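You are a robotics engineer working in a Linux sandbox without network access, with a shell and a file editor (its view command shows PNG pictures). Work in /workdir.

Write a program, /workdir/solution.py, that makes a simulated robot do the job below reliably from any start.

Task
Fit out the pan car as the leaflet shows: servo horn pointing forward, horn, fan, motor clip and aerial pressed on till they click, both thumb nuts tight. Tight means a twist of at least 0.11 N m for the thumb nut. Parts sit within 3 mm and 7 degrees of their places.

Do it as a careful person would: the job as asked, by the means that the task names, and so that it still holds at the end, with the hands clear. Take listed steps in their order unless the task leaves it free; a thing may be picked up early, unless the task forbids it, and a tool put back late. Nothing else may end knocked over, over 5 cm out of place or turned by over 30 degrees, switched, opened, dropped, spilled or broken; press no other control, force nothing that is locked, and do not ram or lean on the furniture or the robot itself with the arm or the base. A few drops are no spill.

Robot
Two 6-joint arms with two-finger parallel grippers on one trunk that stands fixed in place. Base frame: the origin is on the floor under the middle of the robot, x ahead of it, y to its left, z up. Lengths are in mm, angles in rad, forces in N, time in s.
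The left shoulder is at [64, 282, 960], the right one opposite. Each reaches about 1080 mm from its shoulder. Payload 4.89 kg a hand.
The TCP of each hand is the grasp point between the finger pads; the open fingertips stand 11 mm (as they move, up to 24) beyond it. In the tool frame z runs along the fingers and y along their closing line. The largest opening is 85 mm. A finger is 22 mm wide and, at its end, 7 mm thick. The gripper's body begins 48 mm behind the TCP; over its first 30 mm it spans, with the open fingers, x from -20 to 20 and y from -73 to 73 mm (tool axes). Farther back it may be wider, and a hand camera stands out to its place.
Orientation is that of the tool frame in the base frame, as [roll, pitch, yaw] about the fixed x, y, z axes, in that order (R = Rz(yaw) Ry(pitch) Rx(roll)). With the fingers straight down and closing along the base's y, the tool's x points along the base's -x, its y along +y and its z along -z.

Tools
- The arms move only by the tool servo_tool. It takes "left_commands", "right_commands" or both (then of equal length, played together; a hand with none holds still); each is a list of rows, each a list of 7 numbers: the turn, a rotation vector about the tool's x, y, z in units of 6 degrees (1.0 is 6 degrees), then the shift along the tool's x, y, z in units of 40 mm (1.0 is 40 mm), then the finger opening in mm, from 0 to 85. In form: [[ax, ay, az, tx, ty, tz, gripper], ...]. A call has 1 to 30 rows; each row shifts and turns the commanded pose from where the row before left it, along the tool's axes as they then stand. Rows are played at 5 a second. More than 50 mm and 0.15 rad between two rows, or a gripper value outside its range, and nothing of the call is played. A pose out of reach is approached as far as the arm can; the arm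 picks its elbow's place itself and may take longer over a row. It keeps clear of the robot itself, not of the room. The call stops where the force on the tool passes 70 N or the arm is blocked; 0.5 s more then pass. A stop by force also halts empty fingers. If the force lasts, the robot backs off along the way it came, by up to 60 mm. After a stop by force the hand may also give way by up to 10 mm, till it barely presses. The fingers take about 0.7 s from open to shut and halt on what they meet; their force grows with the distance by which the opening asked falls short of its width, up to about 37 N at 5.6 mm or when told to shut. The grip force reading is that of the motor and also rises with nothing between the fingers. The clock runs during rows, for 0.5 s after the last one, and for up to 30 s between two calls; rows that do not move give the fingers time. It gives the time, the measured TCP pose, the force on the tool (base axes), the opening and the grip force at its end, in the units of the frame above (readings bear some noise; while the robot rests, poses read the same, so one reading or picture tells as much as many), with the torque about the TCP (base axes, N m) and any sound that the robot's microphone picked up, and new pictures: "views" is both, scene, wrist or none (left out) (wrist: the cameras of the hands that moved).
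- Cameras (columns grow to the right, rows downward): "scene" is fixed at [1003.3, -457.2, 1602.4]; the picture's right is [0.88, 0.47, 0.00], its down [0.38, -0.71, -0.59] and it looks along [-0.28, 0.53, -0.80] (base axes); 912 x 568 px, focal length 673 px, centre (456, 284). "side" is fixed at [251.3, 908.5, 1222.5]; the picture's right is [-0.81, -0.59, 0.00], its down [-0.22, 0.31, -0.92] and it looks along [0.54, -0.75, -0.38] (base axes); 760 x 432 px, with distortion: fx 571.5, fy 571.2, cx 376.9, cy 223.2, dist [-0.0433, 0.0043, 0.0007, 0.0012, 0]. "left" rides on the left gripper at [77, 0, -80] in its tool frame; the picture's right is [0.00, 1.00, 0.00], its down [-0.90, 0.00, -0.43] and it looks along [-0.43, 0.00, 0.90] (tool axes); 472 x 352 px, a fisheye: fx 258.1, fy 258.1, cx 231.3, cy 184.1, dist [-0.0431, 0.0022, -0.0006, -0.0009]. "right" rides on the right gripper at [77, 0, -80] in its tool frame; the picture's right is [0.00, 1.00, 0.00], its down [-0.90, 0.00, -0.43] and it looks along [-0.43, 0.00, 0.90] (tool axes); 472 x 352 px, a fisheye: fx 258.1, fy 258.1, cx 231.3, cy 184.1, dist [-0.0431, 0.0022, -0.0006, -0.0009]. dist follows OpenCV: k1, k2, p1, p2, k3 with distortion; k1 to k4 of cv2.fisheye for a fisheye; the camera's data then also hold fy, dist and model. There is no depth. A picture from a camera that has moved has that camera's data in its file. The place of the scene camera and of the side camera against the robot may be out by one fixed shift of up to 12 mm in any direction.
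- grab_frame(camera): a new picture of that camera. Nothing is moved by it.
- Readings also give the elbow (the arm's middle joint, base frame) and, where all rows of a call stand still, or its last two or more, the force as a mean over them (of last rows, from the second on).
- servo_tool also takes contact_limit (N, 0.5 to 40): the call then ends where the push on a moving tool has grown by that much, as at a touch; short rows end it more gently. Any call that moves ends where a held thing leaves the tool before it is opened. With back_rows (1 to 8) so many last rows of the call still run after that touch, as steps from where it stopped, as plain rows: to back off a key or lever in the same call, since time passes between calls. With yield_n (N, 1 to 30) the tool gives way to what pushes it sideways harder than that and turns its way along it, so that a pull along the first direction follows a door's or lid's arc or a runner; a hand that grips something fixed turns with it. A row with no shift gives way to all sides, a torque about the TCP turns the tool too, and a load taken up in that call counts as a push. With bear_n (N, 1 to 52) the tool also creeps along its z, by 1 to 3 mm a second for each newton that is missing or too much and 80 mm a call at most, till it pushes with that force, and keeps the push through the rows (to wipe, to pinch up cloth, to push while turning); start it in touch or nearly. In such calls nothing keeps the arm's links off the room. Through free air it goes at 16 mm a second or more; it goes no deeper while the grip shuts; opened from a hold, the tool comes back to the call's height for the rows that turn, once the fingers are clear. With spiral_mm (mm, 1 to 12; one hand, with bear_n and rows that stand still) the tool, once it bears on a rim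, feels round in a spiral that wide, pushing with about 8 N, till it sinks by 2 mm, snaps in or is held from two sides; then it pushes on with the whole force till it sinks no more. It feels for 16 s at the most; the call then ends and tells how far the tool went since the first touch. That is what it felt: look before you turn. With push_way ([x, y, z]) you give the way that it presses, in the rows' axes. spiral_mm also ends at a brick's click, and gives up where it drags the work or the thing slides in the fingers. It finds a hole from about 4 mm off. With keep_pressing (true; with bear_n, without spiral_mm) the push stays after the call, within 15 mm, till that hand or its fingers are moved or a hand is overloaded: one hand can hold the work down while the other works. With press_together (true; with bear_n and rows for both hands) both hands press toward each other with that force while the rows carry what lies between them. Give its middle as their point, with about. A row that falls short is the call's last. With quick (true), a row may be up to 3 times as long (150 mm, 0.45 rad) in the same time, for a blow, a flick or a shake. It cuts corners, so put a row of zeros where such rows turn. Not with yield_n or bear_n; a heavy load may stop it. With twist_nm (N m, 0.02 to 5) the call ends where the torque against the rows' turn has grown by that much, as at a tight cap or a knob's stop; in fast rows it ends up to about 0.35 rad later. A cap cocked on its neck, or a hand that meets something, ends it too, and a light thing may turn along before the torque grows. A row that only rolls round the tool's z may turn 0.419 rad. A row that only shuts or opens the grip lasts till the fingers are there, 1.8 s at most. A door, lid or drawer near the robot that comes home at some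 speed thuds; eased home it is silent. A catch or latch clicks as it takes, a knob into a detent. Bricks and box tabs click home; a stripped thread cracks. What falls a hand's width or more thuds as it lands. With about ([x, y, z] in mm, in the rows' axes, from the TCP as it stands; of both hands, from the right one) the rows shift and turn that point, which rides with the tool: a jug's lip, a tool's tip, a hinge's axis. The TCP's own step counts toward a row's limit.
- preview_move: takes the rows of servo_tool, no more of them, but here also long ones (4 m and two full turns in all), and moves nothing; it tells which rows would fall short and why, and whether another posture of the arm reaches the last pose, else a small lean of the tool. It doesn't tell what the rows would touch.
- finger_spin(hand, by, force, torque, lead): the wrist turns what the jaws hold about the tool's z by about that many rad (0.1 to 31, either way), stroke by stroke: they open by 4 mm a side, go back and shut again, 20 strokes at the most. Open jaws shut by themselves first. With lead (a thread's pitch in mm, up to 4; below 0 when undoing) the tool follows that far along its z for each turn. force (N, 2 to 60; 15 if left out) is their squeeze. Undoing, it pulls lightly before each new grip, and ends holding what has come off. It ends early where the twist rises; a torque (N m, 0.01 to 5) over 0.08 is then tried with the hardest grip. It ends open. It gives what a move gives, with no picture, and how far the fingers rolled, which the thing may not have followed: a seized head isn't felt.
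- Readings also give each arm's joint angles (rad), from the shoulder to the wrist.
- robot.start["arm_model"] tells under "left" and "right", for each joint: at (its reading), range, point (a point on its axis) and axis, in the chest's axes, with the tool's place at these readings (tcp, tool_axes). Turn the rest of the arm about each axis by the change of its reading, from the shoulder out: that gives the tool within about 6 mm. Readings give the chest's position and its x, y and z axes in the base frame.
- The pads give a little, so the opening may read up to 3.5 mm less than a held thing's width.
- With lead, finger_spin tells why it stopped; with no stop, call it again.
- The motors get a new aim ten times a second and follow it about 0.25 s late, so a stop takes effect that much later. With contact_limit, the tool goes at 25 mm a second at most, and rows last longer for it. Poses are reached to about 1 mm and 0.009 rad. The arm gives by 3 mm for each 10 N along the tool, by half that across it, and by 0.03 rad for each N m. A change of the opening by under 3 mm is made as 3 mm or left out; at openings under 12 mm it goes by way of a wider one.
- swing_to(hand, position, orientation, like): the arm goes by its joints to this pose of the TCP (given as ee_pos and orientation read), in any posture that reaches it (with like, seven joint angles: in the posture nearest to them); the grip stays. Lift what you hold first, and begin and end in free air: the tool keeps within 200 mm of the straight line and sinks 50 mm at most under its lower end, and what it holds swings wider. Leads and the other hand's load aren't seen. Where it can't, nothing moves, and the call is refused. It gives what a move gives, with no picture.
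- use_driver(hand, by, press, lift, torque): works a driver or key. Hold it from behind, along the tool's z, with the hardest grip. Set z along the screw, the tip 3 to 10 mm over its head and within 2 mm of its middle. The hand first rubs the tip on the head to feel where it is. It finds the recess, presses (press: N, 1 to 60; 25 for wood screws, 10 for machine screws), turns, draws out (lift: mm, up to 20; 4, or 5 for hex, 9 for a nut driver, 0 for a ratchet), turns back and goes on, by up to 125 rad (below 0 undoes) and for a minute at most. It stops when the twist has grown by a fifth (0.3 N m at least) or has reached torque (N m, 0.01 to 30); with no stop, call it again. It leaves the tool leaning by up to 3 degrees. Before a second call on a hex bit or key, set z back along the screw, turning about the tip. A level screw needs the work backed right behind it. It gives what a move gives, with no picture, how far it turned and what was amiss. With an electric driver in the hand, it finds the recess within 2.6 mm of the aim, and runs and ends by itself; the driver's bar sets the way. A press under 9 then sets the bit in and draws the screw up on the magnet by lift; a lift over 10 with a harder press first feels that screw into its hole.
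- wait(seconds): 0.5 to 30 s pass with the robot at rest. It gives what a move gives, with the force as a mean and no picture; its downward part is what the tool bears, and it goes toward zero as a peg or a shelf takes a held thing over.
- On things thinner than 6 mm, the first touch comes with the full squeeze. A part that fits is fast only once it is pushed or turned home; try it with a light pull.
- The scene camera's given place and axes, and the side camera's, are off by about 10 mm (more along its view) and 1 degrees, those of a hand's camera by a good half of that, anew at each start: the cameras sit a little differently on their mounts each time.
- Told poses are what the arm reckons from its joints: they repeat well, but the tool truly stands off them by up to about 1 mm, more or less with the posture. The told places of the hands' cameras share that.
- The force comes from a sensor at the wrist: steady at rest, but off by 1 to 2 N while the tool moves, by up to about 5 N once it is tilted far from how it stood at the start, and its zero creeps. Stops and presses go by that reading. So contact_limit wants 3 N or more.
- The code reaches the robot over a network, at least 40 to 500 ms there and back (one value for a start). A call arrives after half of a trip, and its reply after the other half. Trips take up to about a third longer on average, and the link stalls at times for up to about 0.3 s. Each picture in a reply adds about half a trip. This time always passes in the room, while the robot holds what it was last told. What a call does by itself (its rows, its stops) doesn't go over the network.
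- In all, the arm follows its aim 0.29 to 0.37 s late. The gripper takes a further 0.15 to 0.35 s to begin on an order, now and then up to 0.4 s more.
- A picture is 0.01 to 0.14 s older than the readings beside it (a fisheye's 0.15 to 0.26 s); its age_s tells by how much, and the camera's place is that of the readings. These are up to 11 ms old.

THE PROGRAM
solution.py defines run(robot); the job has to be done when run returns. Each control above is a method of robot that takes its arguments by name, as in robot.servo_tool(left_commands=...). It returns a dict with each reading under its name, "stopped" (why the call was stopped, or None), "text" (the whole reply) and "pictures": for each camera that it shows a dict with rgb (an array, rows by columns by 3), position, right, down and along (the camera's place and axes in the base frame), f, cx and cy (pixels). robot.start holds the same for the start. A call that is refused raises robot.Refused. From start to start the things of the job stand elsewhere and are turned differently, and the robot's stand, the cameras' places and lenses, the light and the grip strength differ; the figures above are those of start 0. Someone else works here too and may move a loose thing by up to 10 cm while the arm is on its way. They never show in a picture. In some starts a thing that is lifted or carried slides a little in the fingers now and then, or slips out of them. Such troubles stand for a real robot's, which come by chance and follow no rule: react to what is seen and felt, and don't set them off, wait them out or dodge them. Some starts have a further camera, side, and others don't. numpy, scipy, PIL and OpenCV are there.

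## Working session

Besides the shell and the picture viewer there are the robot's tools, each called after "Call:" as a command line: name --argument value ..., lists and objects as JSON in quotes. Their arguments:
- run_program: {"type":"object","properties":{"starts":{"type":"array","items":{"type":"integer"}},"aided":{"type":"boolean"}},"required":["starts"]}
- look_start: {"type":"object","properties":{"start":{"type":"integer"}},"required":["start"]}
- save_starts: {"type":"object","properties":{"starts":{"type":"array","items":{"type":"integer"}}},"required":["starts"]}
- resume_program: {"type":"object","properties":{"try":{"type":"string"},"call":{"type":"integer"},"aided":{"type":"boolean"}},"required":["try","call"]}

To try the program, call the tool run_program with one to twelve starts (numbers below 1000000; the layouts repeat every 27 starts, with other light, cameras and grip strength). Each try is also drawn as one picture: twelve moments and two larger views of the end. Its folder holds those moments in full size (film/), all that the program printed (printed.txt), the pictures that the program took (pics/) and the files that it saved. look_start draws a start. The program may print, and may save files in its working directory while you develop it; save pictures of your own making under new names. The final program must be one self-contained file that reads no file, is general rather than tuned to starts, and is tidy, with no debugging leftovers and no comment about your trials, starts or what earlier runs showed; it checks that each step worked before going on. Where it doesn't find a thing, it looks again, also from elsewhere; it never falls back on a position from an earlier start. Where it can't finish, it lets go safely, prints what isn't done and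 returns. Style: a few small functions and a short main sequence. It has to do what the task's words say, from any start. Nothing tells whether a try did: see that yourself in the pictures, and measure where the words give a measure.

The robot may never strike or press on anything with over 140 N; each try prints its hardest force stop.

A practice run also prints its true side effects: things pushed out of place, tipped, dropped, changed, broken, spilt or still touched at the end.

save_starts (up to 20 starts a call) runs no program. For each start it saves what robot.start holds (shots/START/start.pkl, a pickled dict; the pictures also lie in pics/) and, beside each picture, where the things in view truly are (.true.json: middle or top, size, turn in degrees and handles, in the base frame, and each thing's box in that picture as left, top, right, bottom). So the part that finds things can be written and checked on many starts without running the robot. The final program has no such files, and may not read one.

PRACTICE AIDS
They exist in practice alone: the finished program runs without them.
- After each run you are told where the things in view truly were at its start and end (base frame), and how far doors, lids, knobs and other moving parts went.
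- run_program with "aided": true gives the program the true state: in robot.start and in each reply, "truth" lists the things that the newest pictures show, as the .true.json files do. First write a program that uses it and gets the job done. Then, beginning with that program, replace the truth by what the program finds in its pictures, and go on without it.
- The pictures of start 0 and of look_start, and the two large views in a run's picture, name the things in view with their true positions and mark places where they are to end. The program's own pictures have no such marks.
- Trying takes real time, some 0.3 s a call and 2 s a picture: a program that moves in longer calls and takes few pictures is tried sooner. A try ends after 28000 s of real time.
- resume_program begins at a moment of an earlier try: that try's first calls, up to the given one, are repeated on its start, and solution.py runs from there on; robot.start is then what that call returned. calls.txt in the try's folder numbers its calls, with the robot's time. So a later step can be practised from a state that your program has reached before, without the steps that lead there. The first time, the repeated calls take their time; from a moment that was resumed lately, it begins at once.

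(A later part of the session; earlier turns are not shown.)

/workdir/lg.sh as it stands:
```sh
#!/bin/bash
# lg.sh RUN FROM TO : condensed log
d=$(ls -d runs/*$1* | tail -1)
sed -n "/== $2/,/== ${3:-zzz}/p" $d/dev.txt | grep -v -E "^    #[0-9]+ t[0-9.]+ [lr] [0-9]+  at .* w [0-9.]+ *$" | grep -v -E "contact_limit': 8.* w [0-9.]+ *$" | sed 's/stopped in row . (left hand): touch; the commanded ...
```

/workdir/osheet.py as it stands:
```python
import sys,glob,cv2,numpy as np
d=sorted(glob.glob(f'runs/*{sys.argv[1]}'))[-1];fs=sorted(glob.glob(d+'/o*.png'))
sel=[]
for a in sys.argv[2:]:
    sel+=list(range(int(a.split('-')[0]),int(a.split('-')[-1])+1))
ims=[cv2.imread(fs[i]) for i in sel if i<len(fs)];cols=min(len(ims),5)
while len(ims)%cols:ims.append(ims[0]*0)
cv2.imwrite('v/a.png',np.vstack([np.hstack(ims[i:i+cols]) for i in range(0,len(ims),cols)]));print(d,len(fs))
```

```bash
cd /workdir && W=500 ./lg.sh start22 left | grep -v -E "^ (find|seen|plan)"
```

```text
== left thumb nut
 hold 0.43 [0.59 0.13 0.05] [0.03 0.01 0.07]
 hold 0.42 [-0.04 0.02 0.05] [0.01 0.02 0. ]
 #193 t488.5 r 2 {'contact_limit': 4} at [ 668.6 -150.4 773. ] err [ 0. -0.4 2.5] F [-0.6 1.2 1.6] w 18.9 STOP stopped in row 2 (right hand): touch; the commanded pose now lies on the row's line, as far along as the tool got
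 hold 0.5 [ 0.45 -0.08 0.02] [ 0.01 -0.05 0.5 ]
 hold 0.52 [0.01 0. 0. ] [ 0.01 -0.04 -0. ]
 car 0.29 [ 0.39 -0.04 0.25 0.03 0.02 0.18]
 #205 t517.2 l 2 {'contact_limit': 5} at [786.8 90.9 814.2] err [ 0.3 -0.1 9.9] F [-0.4 -0.5 1.5] w 18.9 STOP 
 seated [-0.01 -0.02 3.86 0. -0. 0. ]
 #206 t581.1 l 0 at [786.9 90.9 812.7] err [ 0.4 -0.1 -1.5] F [-0.1 -0.5 0.9] w 28.3 fingers rolled: 17.994 | strokes: 7
 #207 t642.8 l 0 at [786. 91.9 810.7] err [-0.9 1. -2. ] F [ 0.2 -0.3 0.3] w 28.3 fingers rolled: 16.232 | strokes: 6
 #208 t676.9 l 0 at [785.9 92. 810.8] err [-0.1 0.1 0.1] F [ 0.2 -0.1 0.5] w 28.3 STOP fingers rolled: 3.526 | strokes: 4 | stopped: the twist at the wrist rose to the torque asked for
 car 0.31 [ 0.59 0.25 -0.02 -0.03 0.01 -0.35]
 CHECK left thumb nut 0.48 [-0.03 -0.23 0.45 -0.03 -1.33 -0.23]
== right thumb nut
 hold 0.56 [ 0.38 -0.01 0.01] [-0.02 -0.04 -0.1 ]
 hold 0.5 [-0.04 -0.03 -0.01] [-0.02 -0.06 -0. ]
 car 0.32 [-1.14 -0.34 0.31 -0.06 -0.03 0.16]
 #220 t704.5 l 2 {'contact_limit': 5} at [906.5 84. 814.1] err [ 0.5 0.7 10. ] F [-0.1 0. 1. ] w 18.5 STOP 
 seated [-0.01 -0.01 3.99 0. -0. 0. ]
 #221 t768.0 l 0 at [905.8 83.5 811.8] err [-0.2 0.2 -2.3] F [ 0.1 -0.5 0.6] w 28.3 fingers rolled: 17.994 | strokes: 7
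 #222 t830.6 l 0 at [904.3 84.3 810.9] err [-1.5 0.8 -0.9] F [ 0.2 -0.6 0.4] w 28.3 fingers rolled: 16.232 | strokes: 6
 #223 t864.3 l 0 at [904.1 84.5 810.5] err [-0.2 0.2 -0.4] F [-0.1 -0.6 0.9] w 28.7 STOP fingers rolled: 3.508 | strokes: 4 | stopped: the twist at the wrist rose to the torque asked for
 car 0.32 [ 1.03 1.86 -0.22 0.02 -0.15 -0.12]
 CHECK right thumb nut 0.57 [-0.61 0.12 -0.52 1.06 -0.6 -0.47]
== foam bumper
 hold 0.06 [ 1.01 -0.18 0.01] [-0.02 -0.01 -2.22]
 hold 0.07 [ 1.3 -0.01 0.01] [-0. 0.07 -0.13]
 car 0.35 [ 0.67 -1.3 0.1 -0. 0.07 0.05]
 #235 t895.6 l 3 {'contact_limit': 5} at [860.6 290.9 824.3] err [ 0.7 0.6 55.9] F [-0.2 -0.5 2.2] w 23.4 STOP 
 seated [ 0.22 0.17 49.9 -0. 0. -0. ]
 car 0.32 [-0.3 0.05 -0.51 -0.04 0.1 -0.06]
 CHECK foam bumper 0.29 [-0.59 0.28 -0.47 -1.41 0.21 -0.25]
== brace
 hold 0.4 [-0.14 -0.23 0.07] [ 0.01 0.14 -0.1 ]
 hold 0.46 [0.02 0.02 0.02] [0.01 0.07 0.03]
 car 0.31 [-0.05 -0.59 -0.12 0.02 0. 0.13]
 #247 t921.2 l 3 {'contact_limit': 5} at [857.8 284.4 792.4] err [0.3 0.2 6.6] F [-0.9 -0.7 3.3] w 17.8 STOP 
 seated [ 0. 0. 0.6 0. 0. -0. ]
 car 0.35 [ 0.19 1.05 -0.1 0.06 -0.01 -0.28]
 CHECK brace 0.6 [ 0.02 -0.06 1.63 0.2 0.37 0.28]
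== aerial
 hold 0.43 [ 0.55 -0.07 0.01] [0.18 0.02 0.04]
 hold 0.51 [ 0.26 -0.03 0.01] [0.03 0. 0. ]
 car 0.26 [ 0.54 -0.1 0.32 -0.14 0.14 0.01]
 #259 t946.9 l 2 {'contact_limit': 5} at [845.5 153.2 794.7] err [-0. -0.1 11.3] F [-0.4 -0.6 2.8] w 3.1 STOP 
 seated [-0. -0.01 5.26 0. -0. -0. ]
 #260 t949.4 l 8 {'bear_n': 15} at [845.4 152.9 793.4] err [-0.1 -0.4 -1.3] F [-6.2 -0.1 14.9] w 3.1 heard: snap
 pressed [-0. -0.01 3.96 0. -0. -0. ]
 car 0.27 [ 0.03 -0.04 -0.32 0.02 0.1 -0.14]
 CHECK aerial 0.56 [ 0.68 2.27 -0.89 4.43 -0.07 -0.2 ]
```

```bash
cd /workdir
mkdir -p bak && cp -r src bak/src_015 && python3 osheet.py start22 13-27
```

```text
runs/015_start22 28
```

View /workdir/v/a.png

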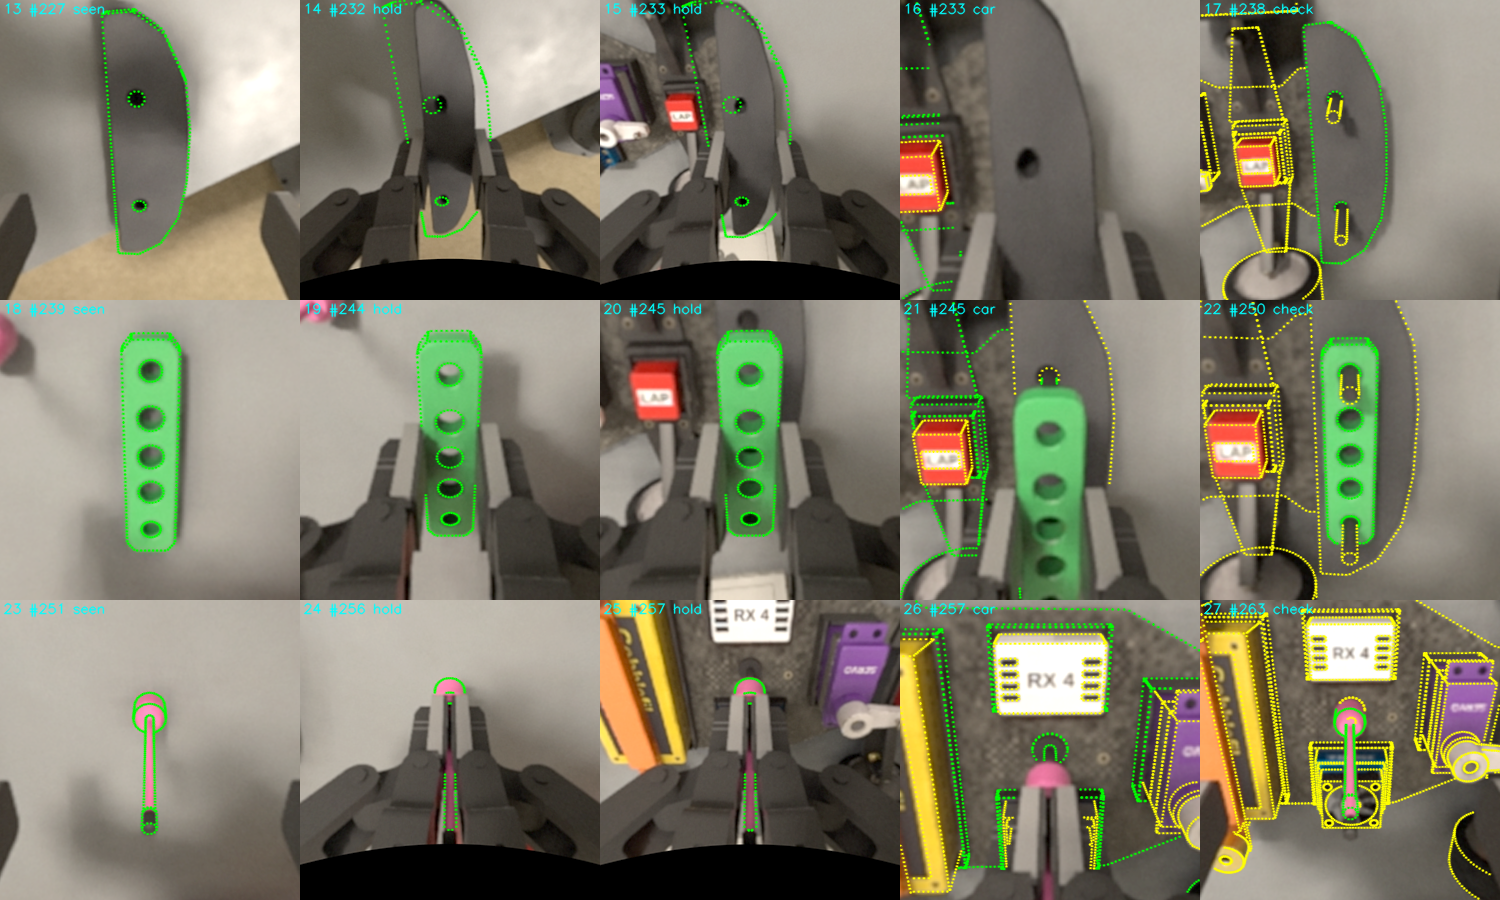

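```bash
cd /workdir; ls; wc -l src/*.py; cat build.sh lg.sh
```

```text
ba.py
bak
base0.py
build.sh
car0.pkl
crop.py
dimfit.py
fing.pkl
geo.py
lg.sh
lib.py
m1.py
m2.py
m_survey.py
models_fit.py
models_q.py
ortho.py
osheet.py
parts0_left.pkl
parts0_right.pkl
parts22.pkl
pics
resume.txt
runs
shots
solution.py
src
start0
surv.py
t1.py
t10.py
t11.py
t12.py
t13.py
t14.py
t15.py
t2.py
t3.py
t4.py
t5.py
t6.py
t7.py
t8.py
t9.py
tab.py
tools_view.py
v
  161 src/a_geometry.py
  230 src/b_models.py
  108 src/c_view.py
  149 src/d_find.py
  126 src/e_hand.py
   39 src/f_bench.py
   86 src/g_plan.py
  161 src/h_work.py
   41 src/z_dev.py
 1101 total
#!/bin/sh
# dev build: all modules + optional extra main
cat /workdir/src/[a-z]_*.py $1 > /workdir/solution.py
#!/bin/bash
# lg.sh RUN FROM TO : condensed log
d=$(ls -d runs/*$1* | tail -1)
sed -n "/== $2/,/== ${3:-zzz}/p" $d/dev.txt | grep -v -E "^    #[0-9]+ t[0-9.]+ [lr] [0-9]+  at .* w [0-9.]+ *$" | grep -v -E "contact_limit': 8.* w [0-9.]+ *$" | sed 's/stopped in row . (left hand): touch; the commanded pose now lies on the row.s line, as far along as the tool got//g; s/  */ /g' | cut -c1-${W:-330}
```

```bash
cd /workdir; cat src/a_geometry.py src/b_models.py
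```

```text
"""Fits out the pan car, step by step as its leaflet shows.

Every thing is described by a few solids. The hand cameras find the things by colour and then
measure them by fitting the solids' edges to the pictures. Lengths are in mm, angles in degrees,
poses are 4 x 4 matrices.
"""
import itertools
from contextlib import suppress
from dataclasses import dataclass
from functools import lru_cache
from operator import itemgetter

import cv2
import numpy as np
from scipy.spatial.transform import Rotation

TABLE = 740.0
DECK = 8.8
first = itemgetter(0)


class Trouble(Exception):
    """A step did not go as it should."""


# ---------------------------------------------------------------- poses and solids

def frame(place, axes):
    T = np.eye(4)
    T[:3, :3], T[:3, 3] = axes, place
    return T


def shift(x=0.0, y=0.0, z=0.0):
    return frame((x, y, z), np.eye(3))


def turn(x=0.0, y=0.0, z=0.0):
    return frame(0, Rotation.from_rotvec(np.radians([x, y, z])).as_matrix())


def spin_of(T):
    return np.degrees(Rotation.from_matrix(T[:3, :3]).as_rotvec())


def inverse(T):
    return frame(-T[:3, 3] @ T[:3, :3], T[:3, :3].T)


def apply(T, points):
    return np.asarray(points) @ T[:3, :3].T + T[:3, 3]


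def unit(v):
    return v / (np.linalg.norm(v, axis=-1, keepdims=True) + 1e-12)


def heading(T):
    return np.degrees(np.arctan2(T[1, 0] - T[0, 1], T[0, 0] + T[1, 1]))


def gap(A, B):
    """Distance and angle between two poses."""
    return np.linalg.norm(A[:3, 3] - B[:3, 3]), np.linalg.norm(spin_of(inverse(A) @ B))


def prism(outline, low, high, colour='grey', along='z'):
    """A solid as its two end rings; the outline gives the two other coordinates in their order."""
    outline = np.asarray(outline, float)
    return np.array([np.insert(outline, 'xyz'.index(along), end, axis=1) for end in (low, high)]), colour


def circle(r, a=0.0, b=0.0, sides=24):
    t = np.arange(sides) * 2 * np.pi / sides
    return np.c_[a + r * np.cos(t), b + r * np.sin(t)]


def oblong(half_a, half_b, a=0.0, b=0.0):
    return np.array([(1, 1), (-1, 1), (-1, -1), (1, -1)]) * (half_a, half_b) + (a, b)


def mirrored(half):
    return list(half) + [(a, -b) for a, b in half[::-1]]


def mark(outline, z, colour='black'):
    """A label or hole on a level face."""
    return prism(outline, z, z, colour)


class Shape:
    """A union of solids: knows its edges and what it hides."""

    def __init__(self, solids, spacing=1.5):
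        self.solids = solids
        self.corners = np.concatenate([rings.reshape(-1, 3) for rings, _ in solids])
        self.low, self.high = self.corners.min(0), self.corners.max(0)
        self.middle = (self.low + self.high) / 2
        planes, edges, count, self.colours = [], [], 0, []
        for rings, colour in solids:
            n = rings.shape[1]
            area = unit(np.cross(rings[0], np.roll(rings[0], -1, 0)).sum(0))
            sides = unit(np.cross(np.roll(rings[0], -1, 0) - rings[0], area))
            rise = rings[1, 0] - rings[0, 0]
            up = unit(rise) if rise.any() else np.array([0, 0, 1.0])
            for i in range(n):
                a, b = count + i, count + (i + 1) % n
                edges.append((a + n, b + n, up, sides[i] if rise.any() else up, colour))
                if rise.any():
                    edges += [(a, b, -up, sides[i], colour), (a, a + n, sides[i - 1], sides[i], colour)]
            if rise.any():
                normals, on = np.r_[sides, [-up, up]], np.r_[rings[0], rings[:, 0]]
                planes.append(np.c_[normals, (normals * on).sum(1)])
                self.colours.append(colour)
            count += 2 * n
        self.planes = np.concatenate(planes).astype(np.float32)
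        self.starts = np.cumsum([0] + [len(p) for p in planes[:-1]])
        if spacing:
            self.sample_edges(edges, spacing)

    def sample_edges(self, edges, spacing):
        a, b, n1, n2, colours = (np.array(column) for column in zip(*edges))
        counts = np.ceil(np.linalg.norm(self.corners[b] - self.corners[a], axis=1) / spacing).astype(int)
        share = np.concatenate([(np.arange(c) + 0.5) / c for c in counts])[:, None]
        a, b, n1, n2, colours = (np.repeat(v, counts, axis=0) for v in (a, b, n1, n2, colours))
        points = self.corners[a] * (1 - share) + self.corners[b] * share
        cosine = (n1 * n2).sum(1)
        alike = colours[:, None] == np.array(self.colours)
        filled = sum((self.holds(points + 0.3 * (i * n1 + j * n2)) & alike).any(1).astype(int)
                     for i in (-1, 1) for j in (-1, 1))
        painted = (cosine > 0.9999) & (n1[:, 2] > 0.9999)
        keep = painted | np.where(cosine < 0.8, (filled != 2) & (filled != 4), ~self.holds(points + 0.3 * n1).any(1))
        self.ends, self.share = (a[keep], b[keep]), share[keep]
        self.points, self.tangents = points[keep], unit(self.corners[b] - self.corners[a])[keep]
        self.faces, self.sharp = (n1[keep], n2[keep]), (painted | (cosine < 0.8))[keep]

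    def holds(self, points):
        outside = points.astype(np.float32) @ self.planes[:, :3].T - self.planes[:, 3]
        return np.maximum.reduceat(outside, self.starts, axis=1) < 0

    def hides(self, eye, points, margin=-0.25):
        """Whether the shape, grown by margin, lies between the eye and each point (in its own frame)."""
        room = self.planes[:, 3] + margin - self.planes[:, :3] @ eye.astype(np.float32)
        speed = (points - eye).astype(np.float32) @ self.planes[:, :3].T + np.float32(1e-7)
        t = room / speed
        enter = np.maximum.reduceat(np.where(speed < 0, t, 0), self.starts, axis=1)
        leave = np.minimum.reduceat(np.where(speed > 0, t, 1), self.starts, axis=1)
        return (enter < leave).any(1)

    def outline_from(self, eye):
        """Indices of the edge points that show from the eye (in the shape's frame)."""
        one, two = ((normals * (eye - self.points)).sum(1) > 0 for normals in self.faces)
        shown = np.flatnonzero((one | two) & (self.sharp | (one != two)))
        return shown[~self.hides(eye, self.points[shown])]


def lying(shape, R):
    """The pose in which the shape, turned by R, lies on the table's plane, centred on the origin."""
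    corners = apply(R, shape.corners)
    x, y, _ = (corners.min(0) + corners.max(0)) / 2
    return shift(-x, -y, -corners[:, 2].min()) @ R

# ---------------------------------------------------------------- the things of the job

def transponder():
    return [prism(oblong(8.9, 10.8), 0, 13.6, 'red'), mark(oblong(7.2, 3.7), 13.6, 'white')]


def servo():
    body = oblong(9.8, 19.8)
    return [prism(body, 0, 15.5, 'purple'), prism(body, 15.5, 24.5), prism(body, 24.5, 32.6, 'purple'),
            prism(oblong(8.9, 27), 25.2, 27, 'purple'), prism(circle(8.3, 0, -10), 32.6, 37.6, 'purple'),
            prism(circle(2.3, 0, -10, 12), 37.6, 43, 'brass')]


def horn():
    return [prism(circle(7), 0, 9.2, 'white'), prism(mirrored([(4, 5.6), (24, 3.5)]), 0, 4.4, 'white'),
            mark(circle(2.8, sides=12), 9.2), prism(circle(2, 19.8, sides=8), 7.4, 9)]


def controller():
    return ([prism(oblong(18.6, 15.8), 0, 15, 'blue'), prism(oblong(17, 15), 15, 19.6, 'blue')]
            + [prism(circle(1.2, x, y, 8), 19.6, 23.4) for x, y in oblong(11.6, 11.6)])


def receiver():
    return [prism(oblong(17.8, 11.8), 0, 15.8, 'white')] + [
        mark(oblong(2.9, 1.1, x, y), 15.8) for x in (-13.5, 13.5) for y in (-6, -2, 2, 6)]


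def fan():
    return ([prism(oblong(15, 15), 0, 10, 'black'), mark(circle(13), 10), mark(circle(4.5, sides=12), 10, 'white')]
            + [mark(circle(2.1, x, y, 8), 10) for x, y in oblong(11.6, 11.6)])


def motor():
    can = circle(17.6, 0, 17.7, 32)
    return [prism(can, 17, 25.5, 'black', 'y'), prism(can, -20, 17, 'grey', 'y'), prism(can, -25.5, -20, 'purple', 'y'),
            prism(circle(10.3, 0, 17.7), -38.4, -31.8, 'black', 'y')]


def clip():
    arc = circle(1)[1:12]
    inner, outer = (np.r_[[(r, 0)], r * arc + (0, 1.8), [(-r, 0)]] for r in (18.7, 23.3))
    return [prism([inner[i], outer[i], outer[i + 1], inner[i + 1]], -6.8, 6.8, 'red', 'y') for i in range(12)]


def battery():
    return [prism(oblong(23.2, 47.7), 0, 25, 'yellow'), mark(oblong(16.8, 40.4), 25)]


def strap():
    return ([prism(oblong(7.9, 67.8), 0, 3.2, 'orange'), prism(oblong(7.9, 46.3), 3.2, 10, 'orange')]
            + [mark(circle(3.2, 0, y, 12), 3.2, 'carbon') for y in (-60, 60)])


def nut():
    return [prism(circle(9.2), 3, 13, 'brass'), prism(circle(4), 0, 3, 'brass'), mark(circle(3, sides=12), 13)]


def foam():
    outline = mirrored([(-19.9, 64.8), (-7.8, 65.7), (4.9, 57.3), (14.6, 38), (17.8, 14.5)])
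    return [prism(outline, 0, 17.6, 'carbon')] + [mark(circle(3.7, -7, y, 12), 17.6, 'hole') for y in (-30, 30)]


def brace():
    return ([prism(mirrored([(8.9, 36), (6, 39.7), (-6, 39.7), (-8.9, 36)]), 0, 8.6, 'green')]
            + [mark(circle(r, 0, y, 12), 8.6) for r, y in ((3.6, -30), (4.5, -14), (4.5, 0), (4.5, 14), (3.6, 30))])


def aerial():
    return [prism(circle(7.5), 0, 13, 'pink'), prism(circle(1.8, sides=12), 13, 78, 'pink'),
            prism(circle(2.2, sides=12), 78, 85, 'black')]


def pocket(x, y, half_x, half_y, floor, rim):
    return ([prism(oblong(0.1, half_y, x + s * half_x, y), floor, rim, 'black') for s in (-1, 1)]
            + [prism(oblong(half_x, 0.1, x, y + s * half_y), floor, rim, 'black') for s in (-1, 1)])


def chassis():
    """x is forward, y to the car's left, z up from the table."""
    plate = [(-166.5, 28.5), (-160.3, 39.7), (-149, 41.3), (-79.1, 42.4), (-69.7, 56.4), (-52.5, 67.9), (-29.3, 67.8),
             (-19.6, 58.2), (50, 57.5), (92, 35.9), (125.7, 35), (136.2, 44), (167.2, 43.8), (173.3, 30)]
    solids = [mark(mirrored(plate), DECK, 'carbon'), prism(oblong(13.5, 17, 113.4), DECK, 18.8, 'black'),
              prism(circle(7.1, 23.5, 4), DECK, 9.5, 'black'), prism(circle(2.3, 23.5, 4, 12), 9.5, 22.7, 'black'),
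              prism(circle(25, -145.6, 27.8), -38.1, -32, 'cream', 'y'),
              prism(circle(2.9, -145.6, 27.8, 12), -62, 62, 'black', 'y'),
              prism(oblong(11.7, 1.5, -108.5, 28.6), DECK, 36, 'blue'),
              prism(oblong(11.7, 1.3, -108.5, -29.3), DECK, 21.7, 'blue')]
    solids += pocket(-40.5, 0, 26.3, 51, DECK, 17) + pocket(23.5, 37.5, 21, 15.1, DECK, 14)
    solids += pocket(23.5, -34.5, 22, 19.2, DECK, 14.8) + pocket(71.5, 9.9, 13.1, 23.2, DECK, 20.5)
    solids += pocket(113.4, 0, 12, 14, 18.8, 23.7)
    for s in (-1, 1):
        solids += [prism(circle(4.7, -40.5, s * 60, 16), DECK, 34.2, 'blue'),
                   prism(circle(2.3, -40.5, s * 60, 12), 34.2, 46),
                   prism(circle(2.7, 155.5, s * 30, 12), DECK, 56.5, 'black'),
                   prism(circle(27.8, -145.6, 27.8, 32), s * 62, s * 96.2, 'black', 'y'),
                   prism(circle(27.8, 112.5, 27.8, 32), s * 72, s * 94, 'black', 'y'),
                   prism([(97, s * 18), (126, s * 18), (118.6, s * 65.3), (106, s * 65.3)], 13, 13.5, 'black'),
                   prism(oblong(2.6, 5.3, -108.5 + s * 20.7, 18.5), DECK, 26.7, 'blue'),
                   prism(oblong(2.6, 3.8, -108.5 + s * 20.7, -18.1), DECK, 26.7, 'blue')]
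        solids += [mark(circle(2.6, x, s * y, 8), DECK, 'grey') for x, y in ((-160.6, 24.2), (-88.6, 34), (-74.6, 30.1))]
    return solids


def leaflet():
    return [prism(oblong(6, 215, 12 * i + 4), 0, 20 * i + 20) for i in range(13)]


def shell():
    return [prism(oblong(210, 98), 0, 72, 'red'), prism(oblong(130, 55), 72, 110, 'red')]


def wooden_rest():
    return [prism(oblong(26, 26), 0, 22, 'wood')]


def fingertip(opening):
    """How far the fingertips stand beyond the TCP."""
    return np.sqrt(57.5 ** 2 - (opening / 2 - 5.5) ** 2) - 33


def gripper(opening):
    """The fingers and their links, in the tool frame."""
    def link(y, z, radius, to_y, to_z):
        ends = np.r_[circle(radius, y, z, 16), circle(radius, to_y, to_z, 16)]
        return cv2.convexHull(np.float32(ends))[:, 0]

    y, z = opening / 2, fingertip(opening)
    pad = [(10.8, z - 37.2), (10.8, z - 3), (8, z - 0.1), (-8, z - 0.1), (-10.8, z - 3), (-10.8, z - 37.2)]
    solids = []
    for s in (-1, 1):
        solids += [prism(pad, s * (y + 0.2), s * (y + 1.8), 'black', 'y'), prism(pad, s * (y + 1.8), s * (y + 7), 'grey', 'y'),
                   prism(link(s * (y + 8.5), z - 44.3, 6.2, s * 13.2, -77), -10.8, 10.8, 'black', 'x'),
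                   prism(link(s * (y + 25.7), z - 51.4, 6, s * (45 + 0.42 * y), -84), -11.8, 11.8, 'black', 'x')]
    return solids


def lattice(boxes, spacing):
    """Points on the skin of boxes, each given by its x, y and z ranges and mirrored in y."""
    points = []
    for box in boxes:
        steps = [np.linspace(a, b, int(np.ceil((b - a) / spacing)) + 1) for a, b in box]
        grid = np.array(list(itertools.product(*steps)))
        points += [grid[(grid[..., None] == box).any((1, 2))]]
    return np.concatenate(points + [p * (1, -1, 1) for p in points]).astype(np.float32)


@lru_cache(None)
def hand_points(least, most):
    """Points on the fingers, and on the rest of the hand, as it works between two openings."""
    y, wide, z = least / 2, min(most, 85) / 2, fingertip(least)
    fingers = [((-11, 11), (y, wide + 7), (z - 10, z)), ((-11, 11), (wide + 10, wide + 11), (z - 22, z - 12))]
    bulk = [((-8, 8), (y + 4, wide + 7), (z - 38, z - 24)), ((-14, 14), (y, wide + 28), (z - 60, z - 41)),
            ((-18, 18), (8, 46 + 0.5 * wide), (-84, -48)), ((-42, 42), (8, 38), (-290, -80)),
            ((62, 100), (8, 44), (-110, -84)), ((-70, -44), (8, 24), (-135, -86))]
    return lattice(fingers, 4), lattice(bulk, 16)


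@dataclass
class Grasp:
    """The tool's pose in a part's frame, the width between the pads, and how poor a hold that is."""
    pose: np.ndarray
    width: float
    cost: float


def pinch(axis, width, centre, deepest=13, cost=0.0, leans=range(-60, 61, 10)):
    """The grasps that close along an axis of a part, with the centre inside the pads."""
    grasps = []
    for flip, lean, depth, aside in itertools.product((0, 180), leans, (1, 2.5, 4, 6, 9, 13), (-6, 0, 6)):
        if depth <= deepest and (lean or not aside):
            pose = (shift(*centre) @ turn(z=flip + 90 * (axis == 'x')) @ turn(y=180 + lean)
                    @ shift(aside, 0, depth - fingertip(width)))
            grasps.append(Grasp(pose, width, cost + 1 / (1 + depth) + abs(aside) / 40))
    return grasps


@dataclass(eq=False)
class Part:
    """A part: its seat on the car, how deep it goes in, how it can be held and how it is fastened."""
    name: str
    shape: Shape
    seat: tuple
    entry: float
    symmetry: int
    grasps: list
    fastening: str = ''
    fuss: float = 6.0
    proud: float = 0.0
    pose: np.ndarray = None
    fitted: bool = False

    def twins(self, T):
        """The poses in which the part looks as it does at T."""
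        return np.array([T @ turn(z=360 * i / self.symmetry) for i in range(self.symmetry)])

    def rests(self, step):
        """The ways in which it may lie on the table, step degrees apart."""
        rolled = self.name == 'motor clip'
        yaws = np.arange(0, 360 if rolled else 360 / self.symmetry, max(step, 15 * (self.symmetry > 4)))
        return [turn(z=yaw) @ lying(self.shape, turn(x=90 * rolled)) for yaw in yaws]


def parts_list():
    """The parts in the leaflet's order."""
    def block(z, x, y):
        return pinch('x', x, (0, 0, z)) + pinch('y', y, (0, 0, z))

    def bar(z, width, reach):
        return sum((pinch('x', width, (0, y, z), cost=0.6 * abs(y) / reach) for y in (-reach, 0, reach)), [])

    knurl = pinch('x', 18.4, (0, 0, 10.5), deepest=2.5)
    return [
        Part('transponder', Shape(transponder()), (113.4, 0, 20.5), 4, 2, block(9, 17.8, 21.6)),
        Part('servo', Shape(servo()), (71.5, 9.9, DECK), 12, 1, bar(24, 19.6, 12)),
        Part('horn', Shape(horn(), 1), (71.5, 0, 47.4), 6, 1, pinch('y', 14, (0, 0, 6)) + pinch('x', 31, (8.5, 0, 3), cost=0.5), 'press'),
        Part('speed controller', Shape(controller()), (23.5, -34.5, DECK), 6.5, 2, block(11, 37.2, 31.6)),
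        Part('receiver', Shape(receiver()), (23.5, 37.5, DECK), 5.5, 2, block(11, 35.6, 23.6)),
        Part('fan', Shape(fan()), (23.5, -34.5, 29), 4, 4, pinch('x', 30, (0, 0, 6)), 'press'),
        Part('motor', Shape(motor()), (-108.5, 0, 10.8), 26, 1, bar(16, 35.4, 12) + pinch('y', 64, (0, -6.5, 16), cost=0.5)),
        Part('motor clip', Shape(clip()), (-108.5, 18.5, 27), 10, 2,
             pinch('x', 46.6, (0, 0, 2), leans=range(-105, 106, 5)), 'press', fuss=0.5, proud=6.5),
        Part('battery', Shape(battery(), 2), (-40.5, 0, DECK), 8.5, 2, bar(17, 46.4, 25)),
        Part('strap', Shape(strap(), 2), (-40.5, 0, 35), 12, 2, bar(6, 15.8, 36)),
        Part('left thumb nut', Shape(nut(), 1), (-40.5, 60, 38), 8.6, 24, knurl, 'screw', fuss=1e3),
        Part('right thumb nut', Shape(nut(), 1), (-40.5, -60, 38), 8.6, 24, knurl, 'screw', fuss=1e3),
        Part('foam bumper', Shape(foam(), 2), (162.5, 0, DECK), 48, 1, pinch('x', 37.7, (-1, 0, 11))),
        Part('brace', Shape(brace()), (155.5, 0, 26.1), 30.5, 2, bar(5.5, 17.8, 26) + pinch('y', 79.4, (0, 0, 5.5), cost=0.7)),
        Part('aerial', Shape(aerial()), (23.5, 4, 9.5), 13, 24, pinch('x', 3.6, (0, 0, 22), deepest=6), 'press')]
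```

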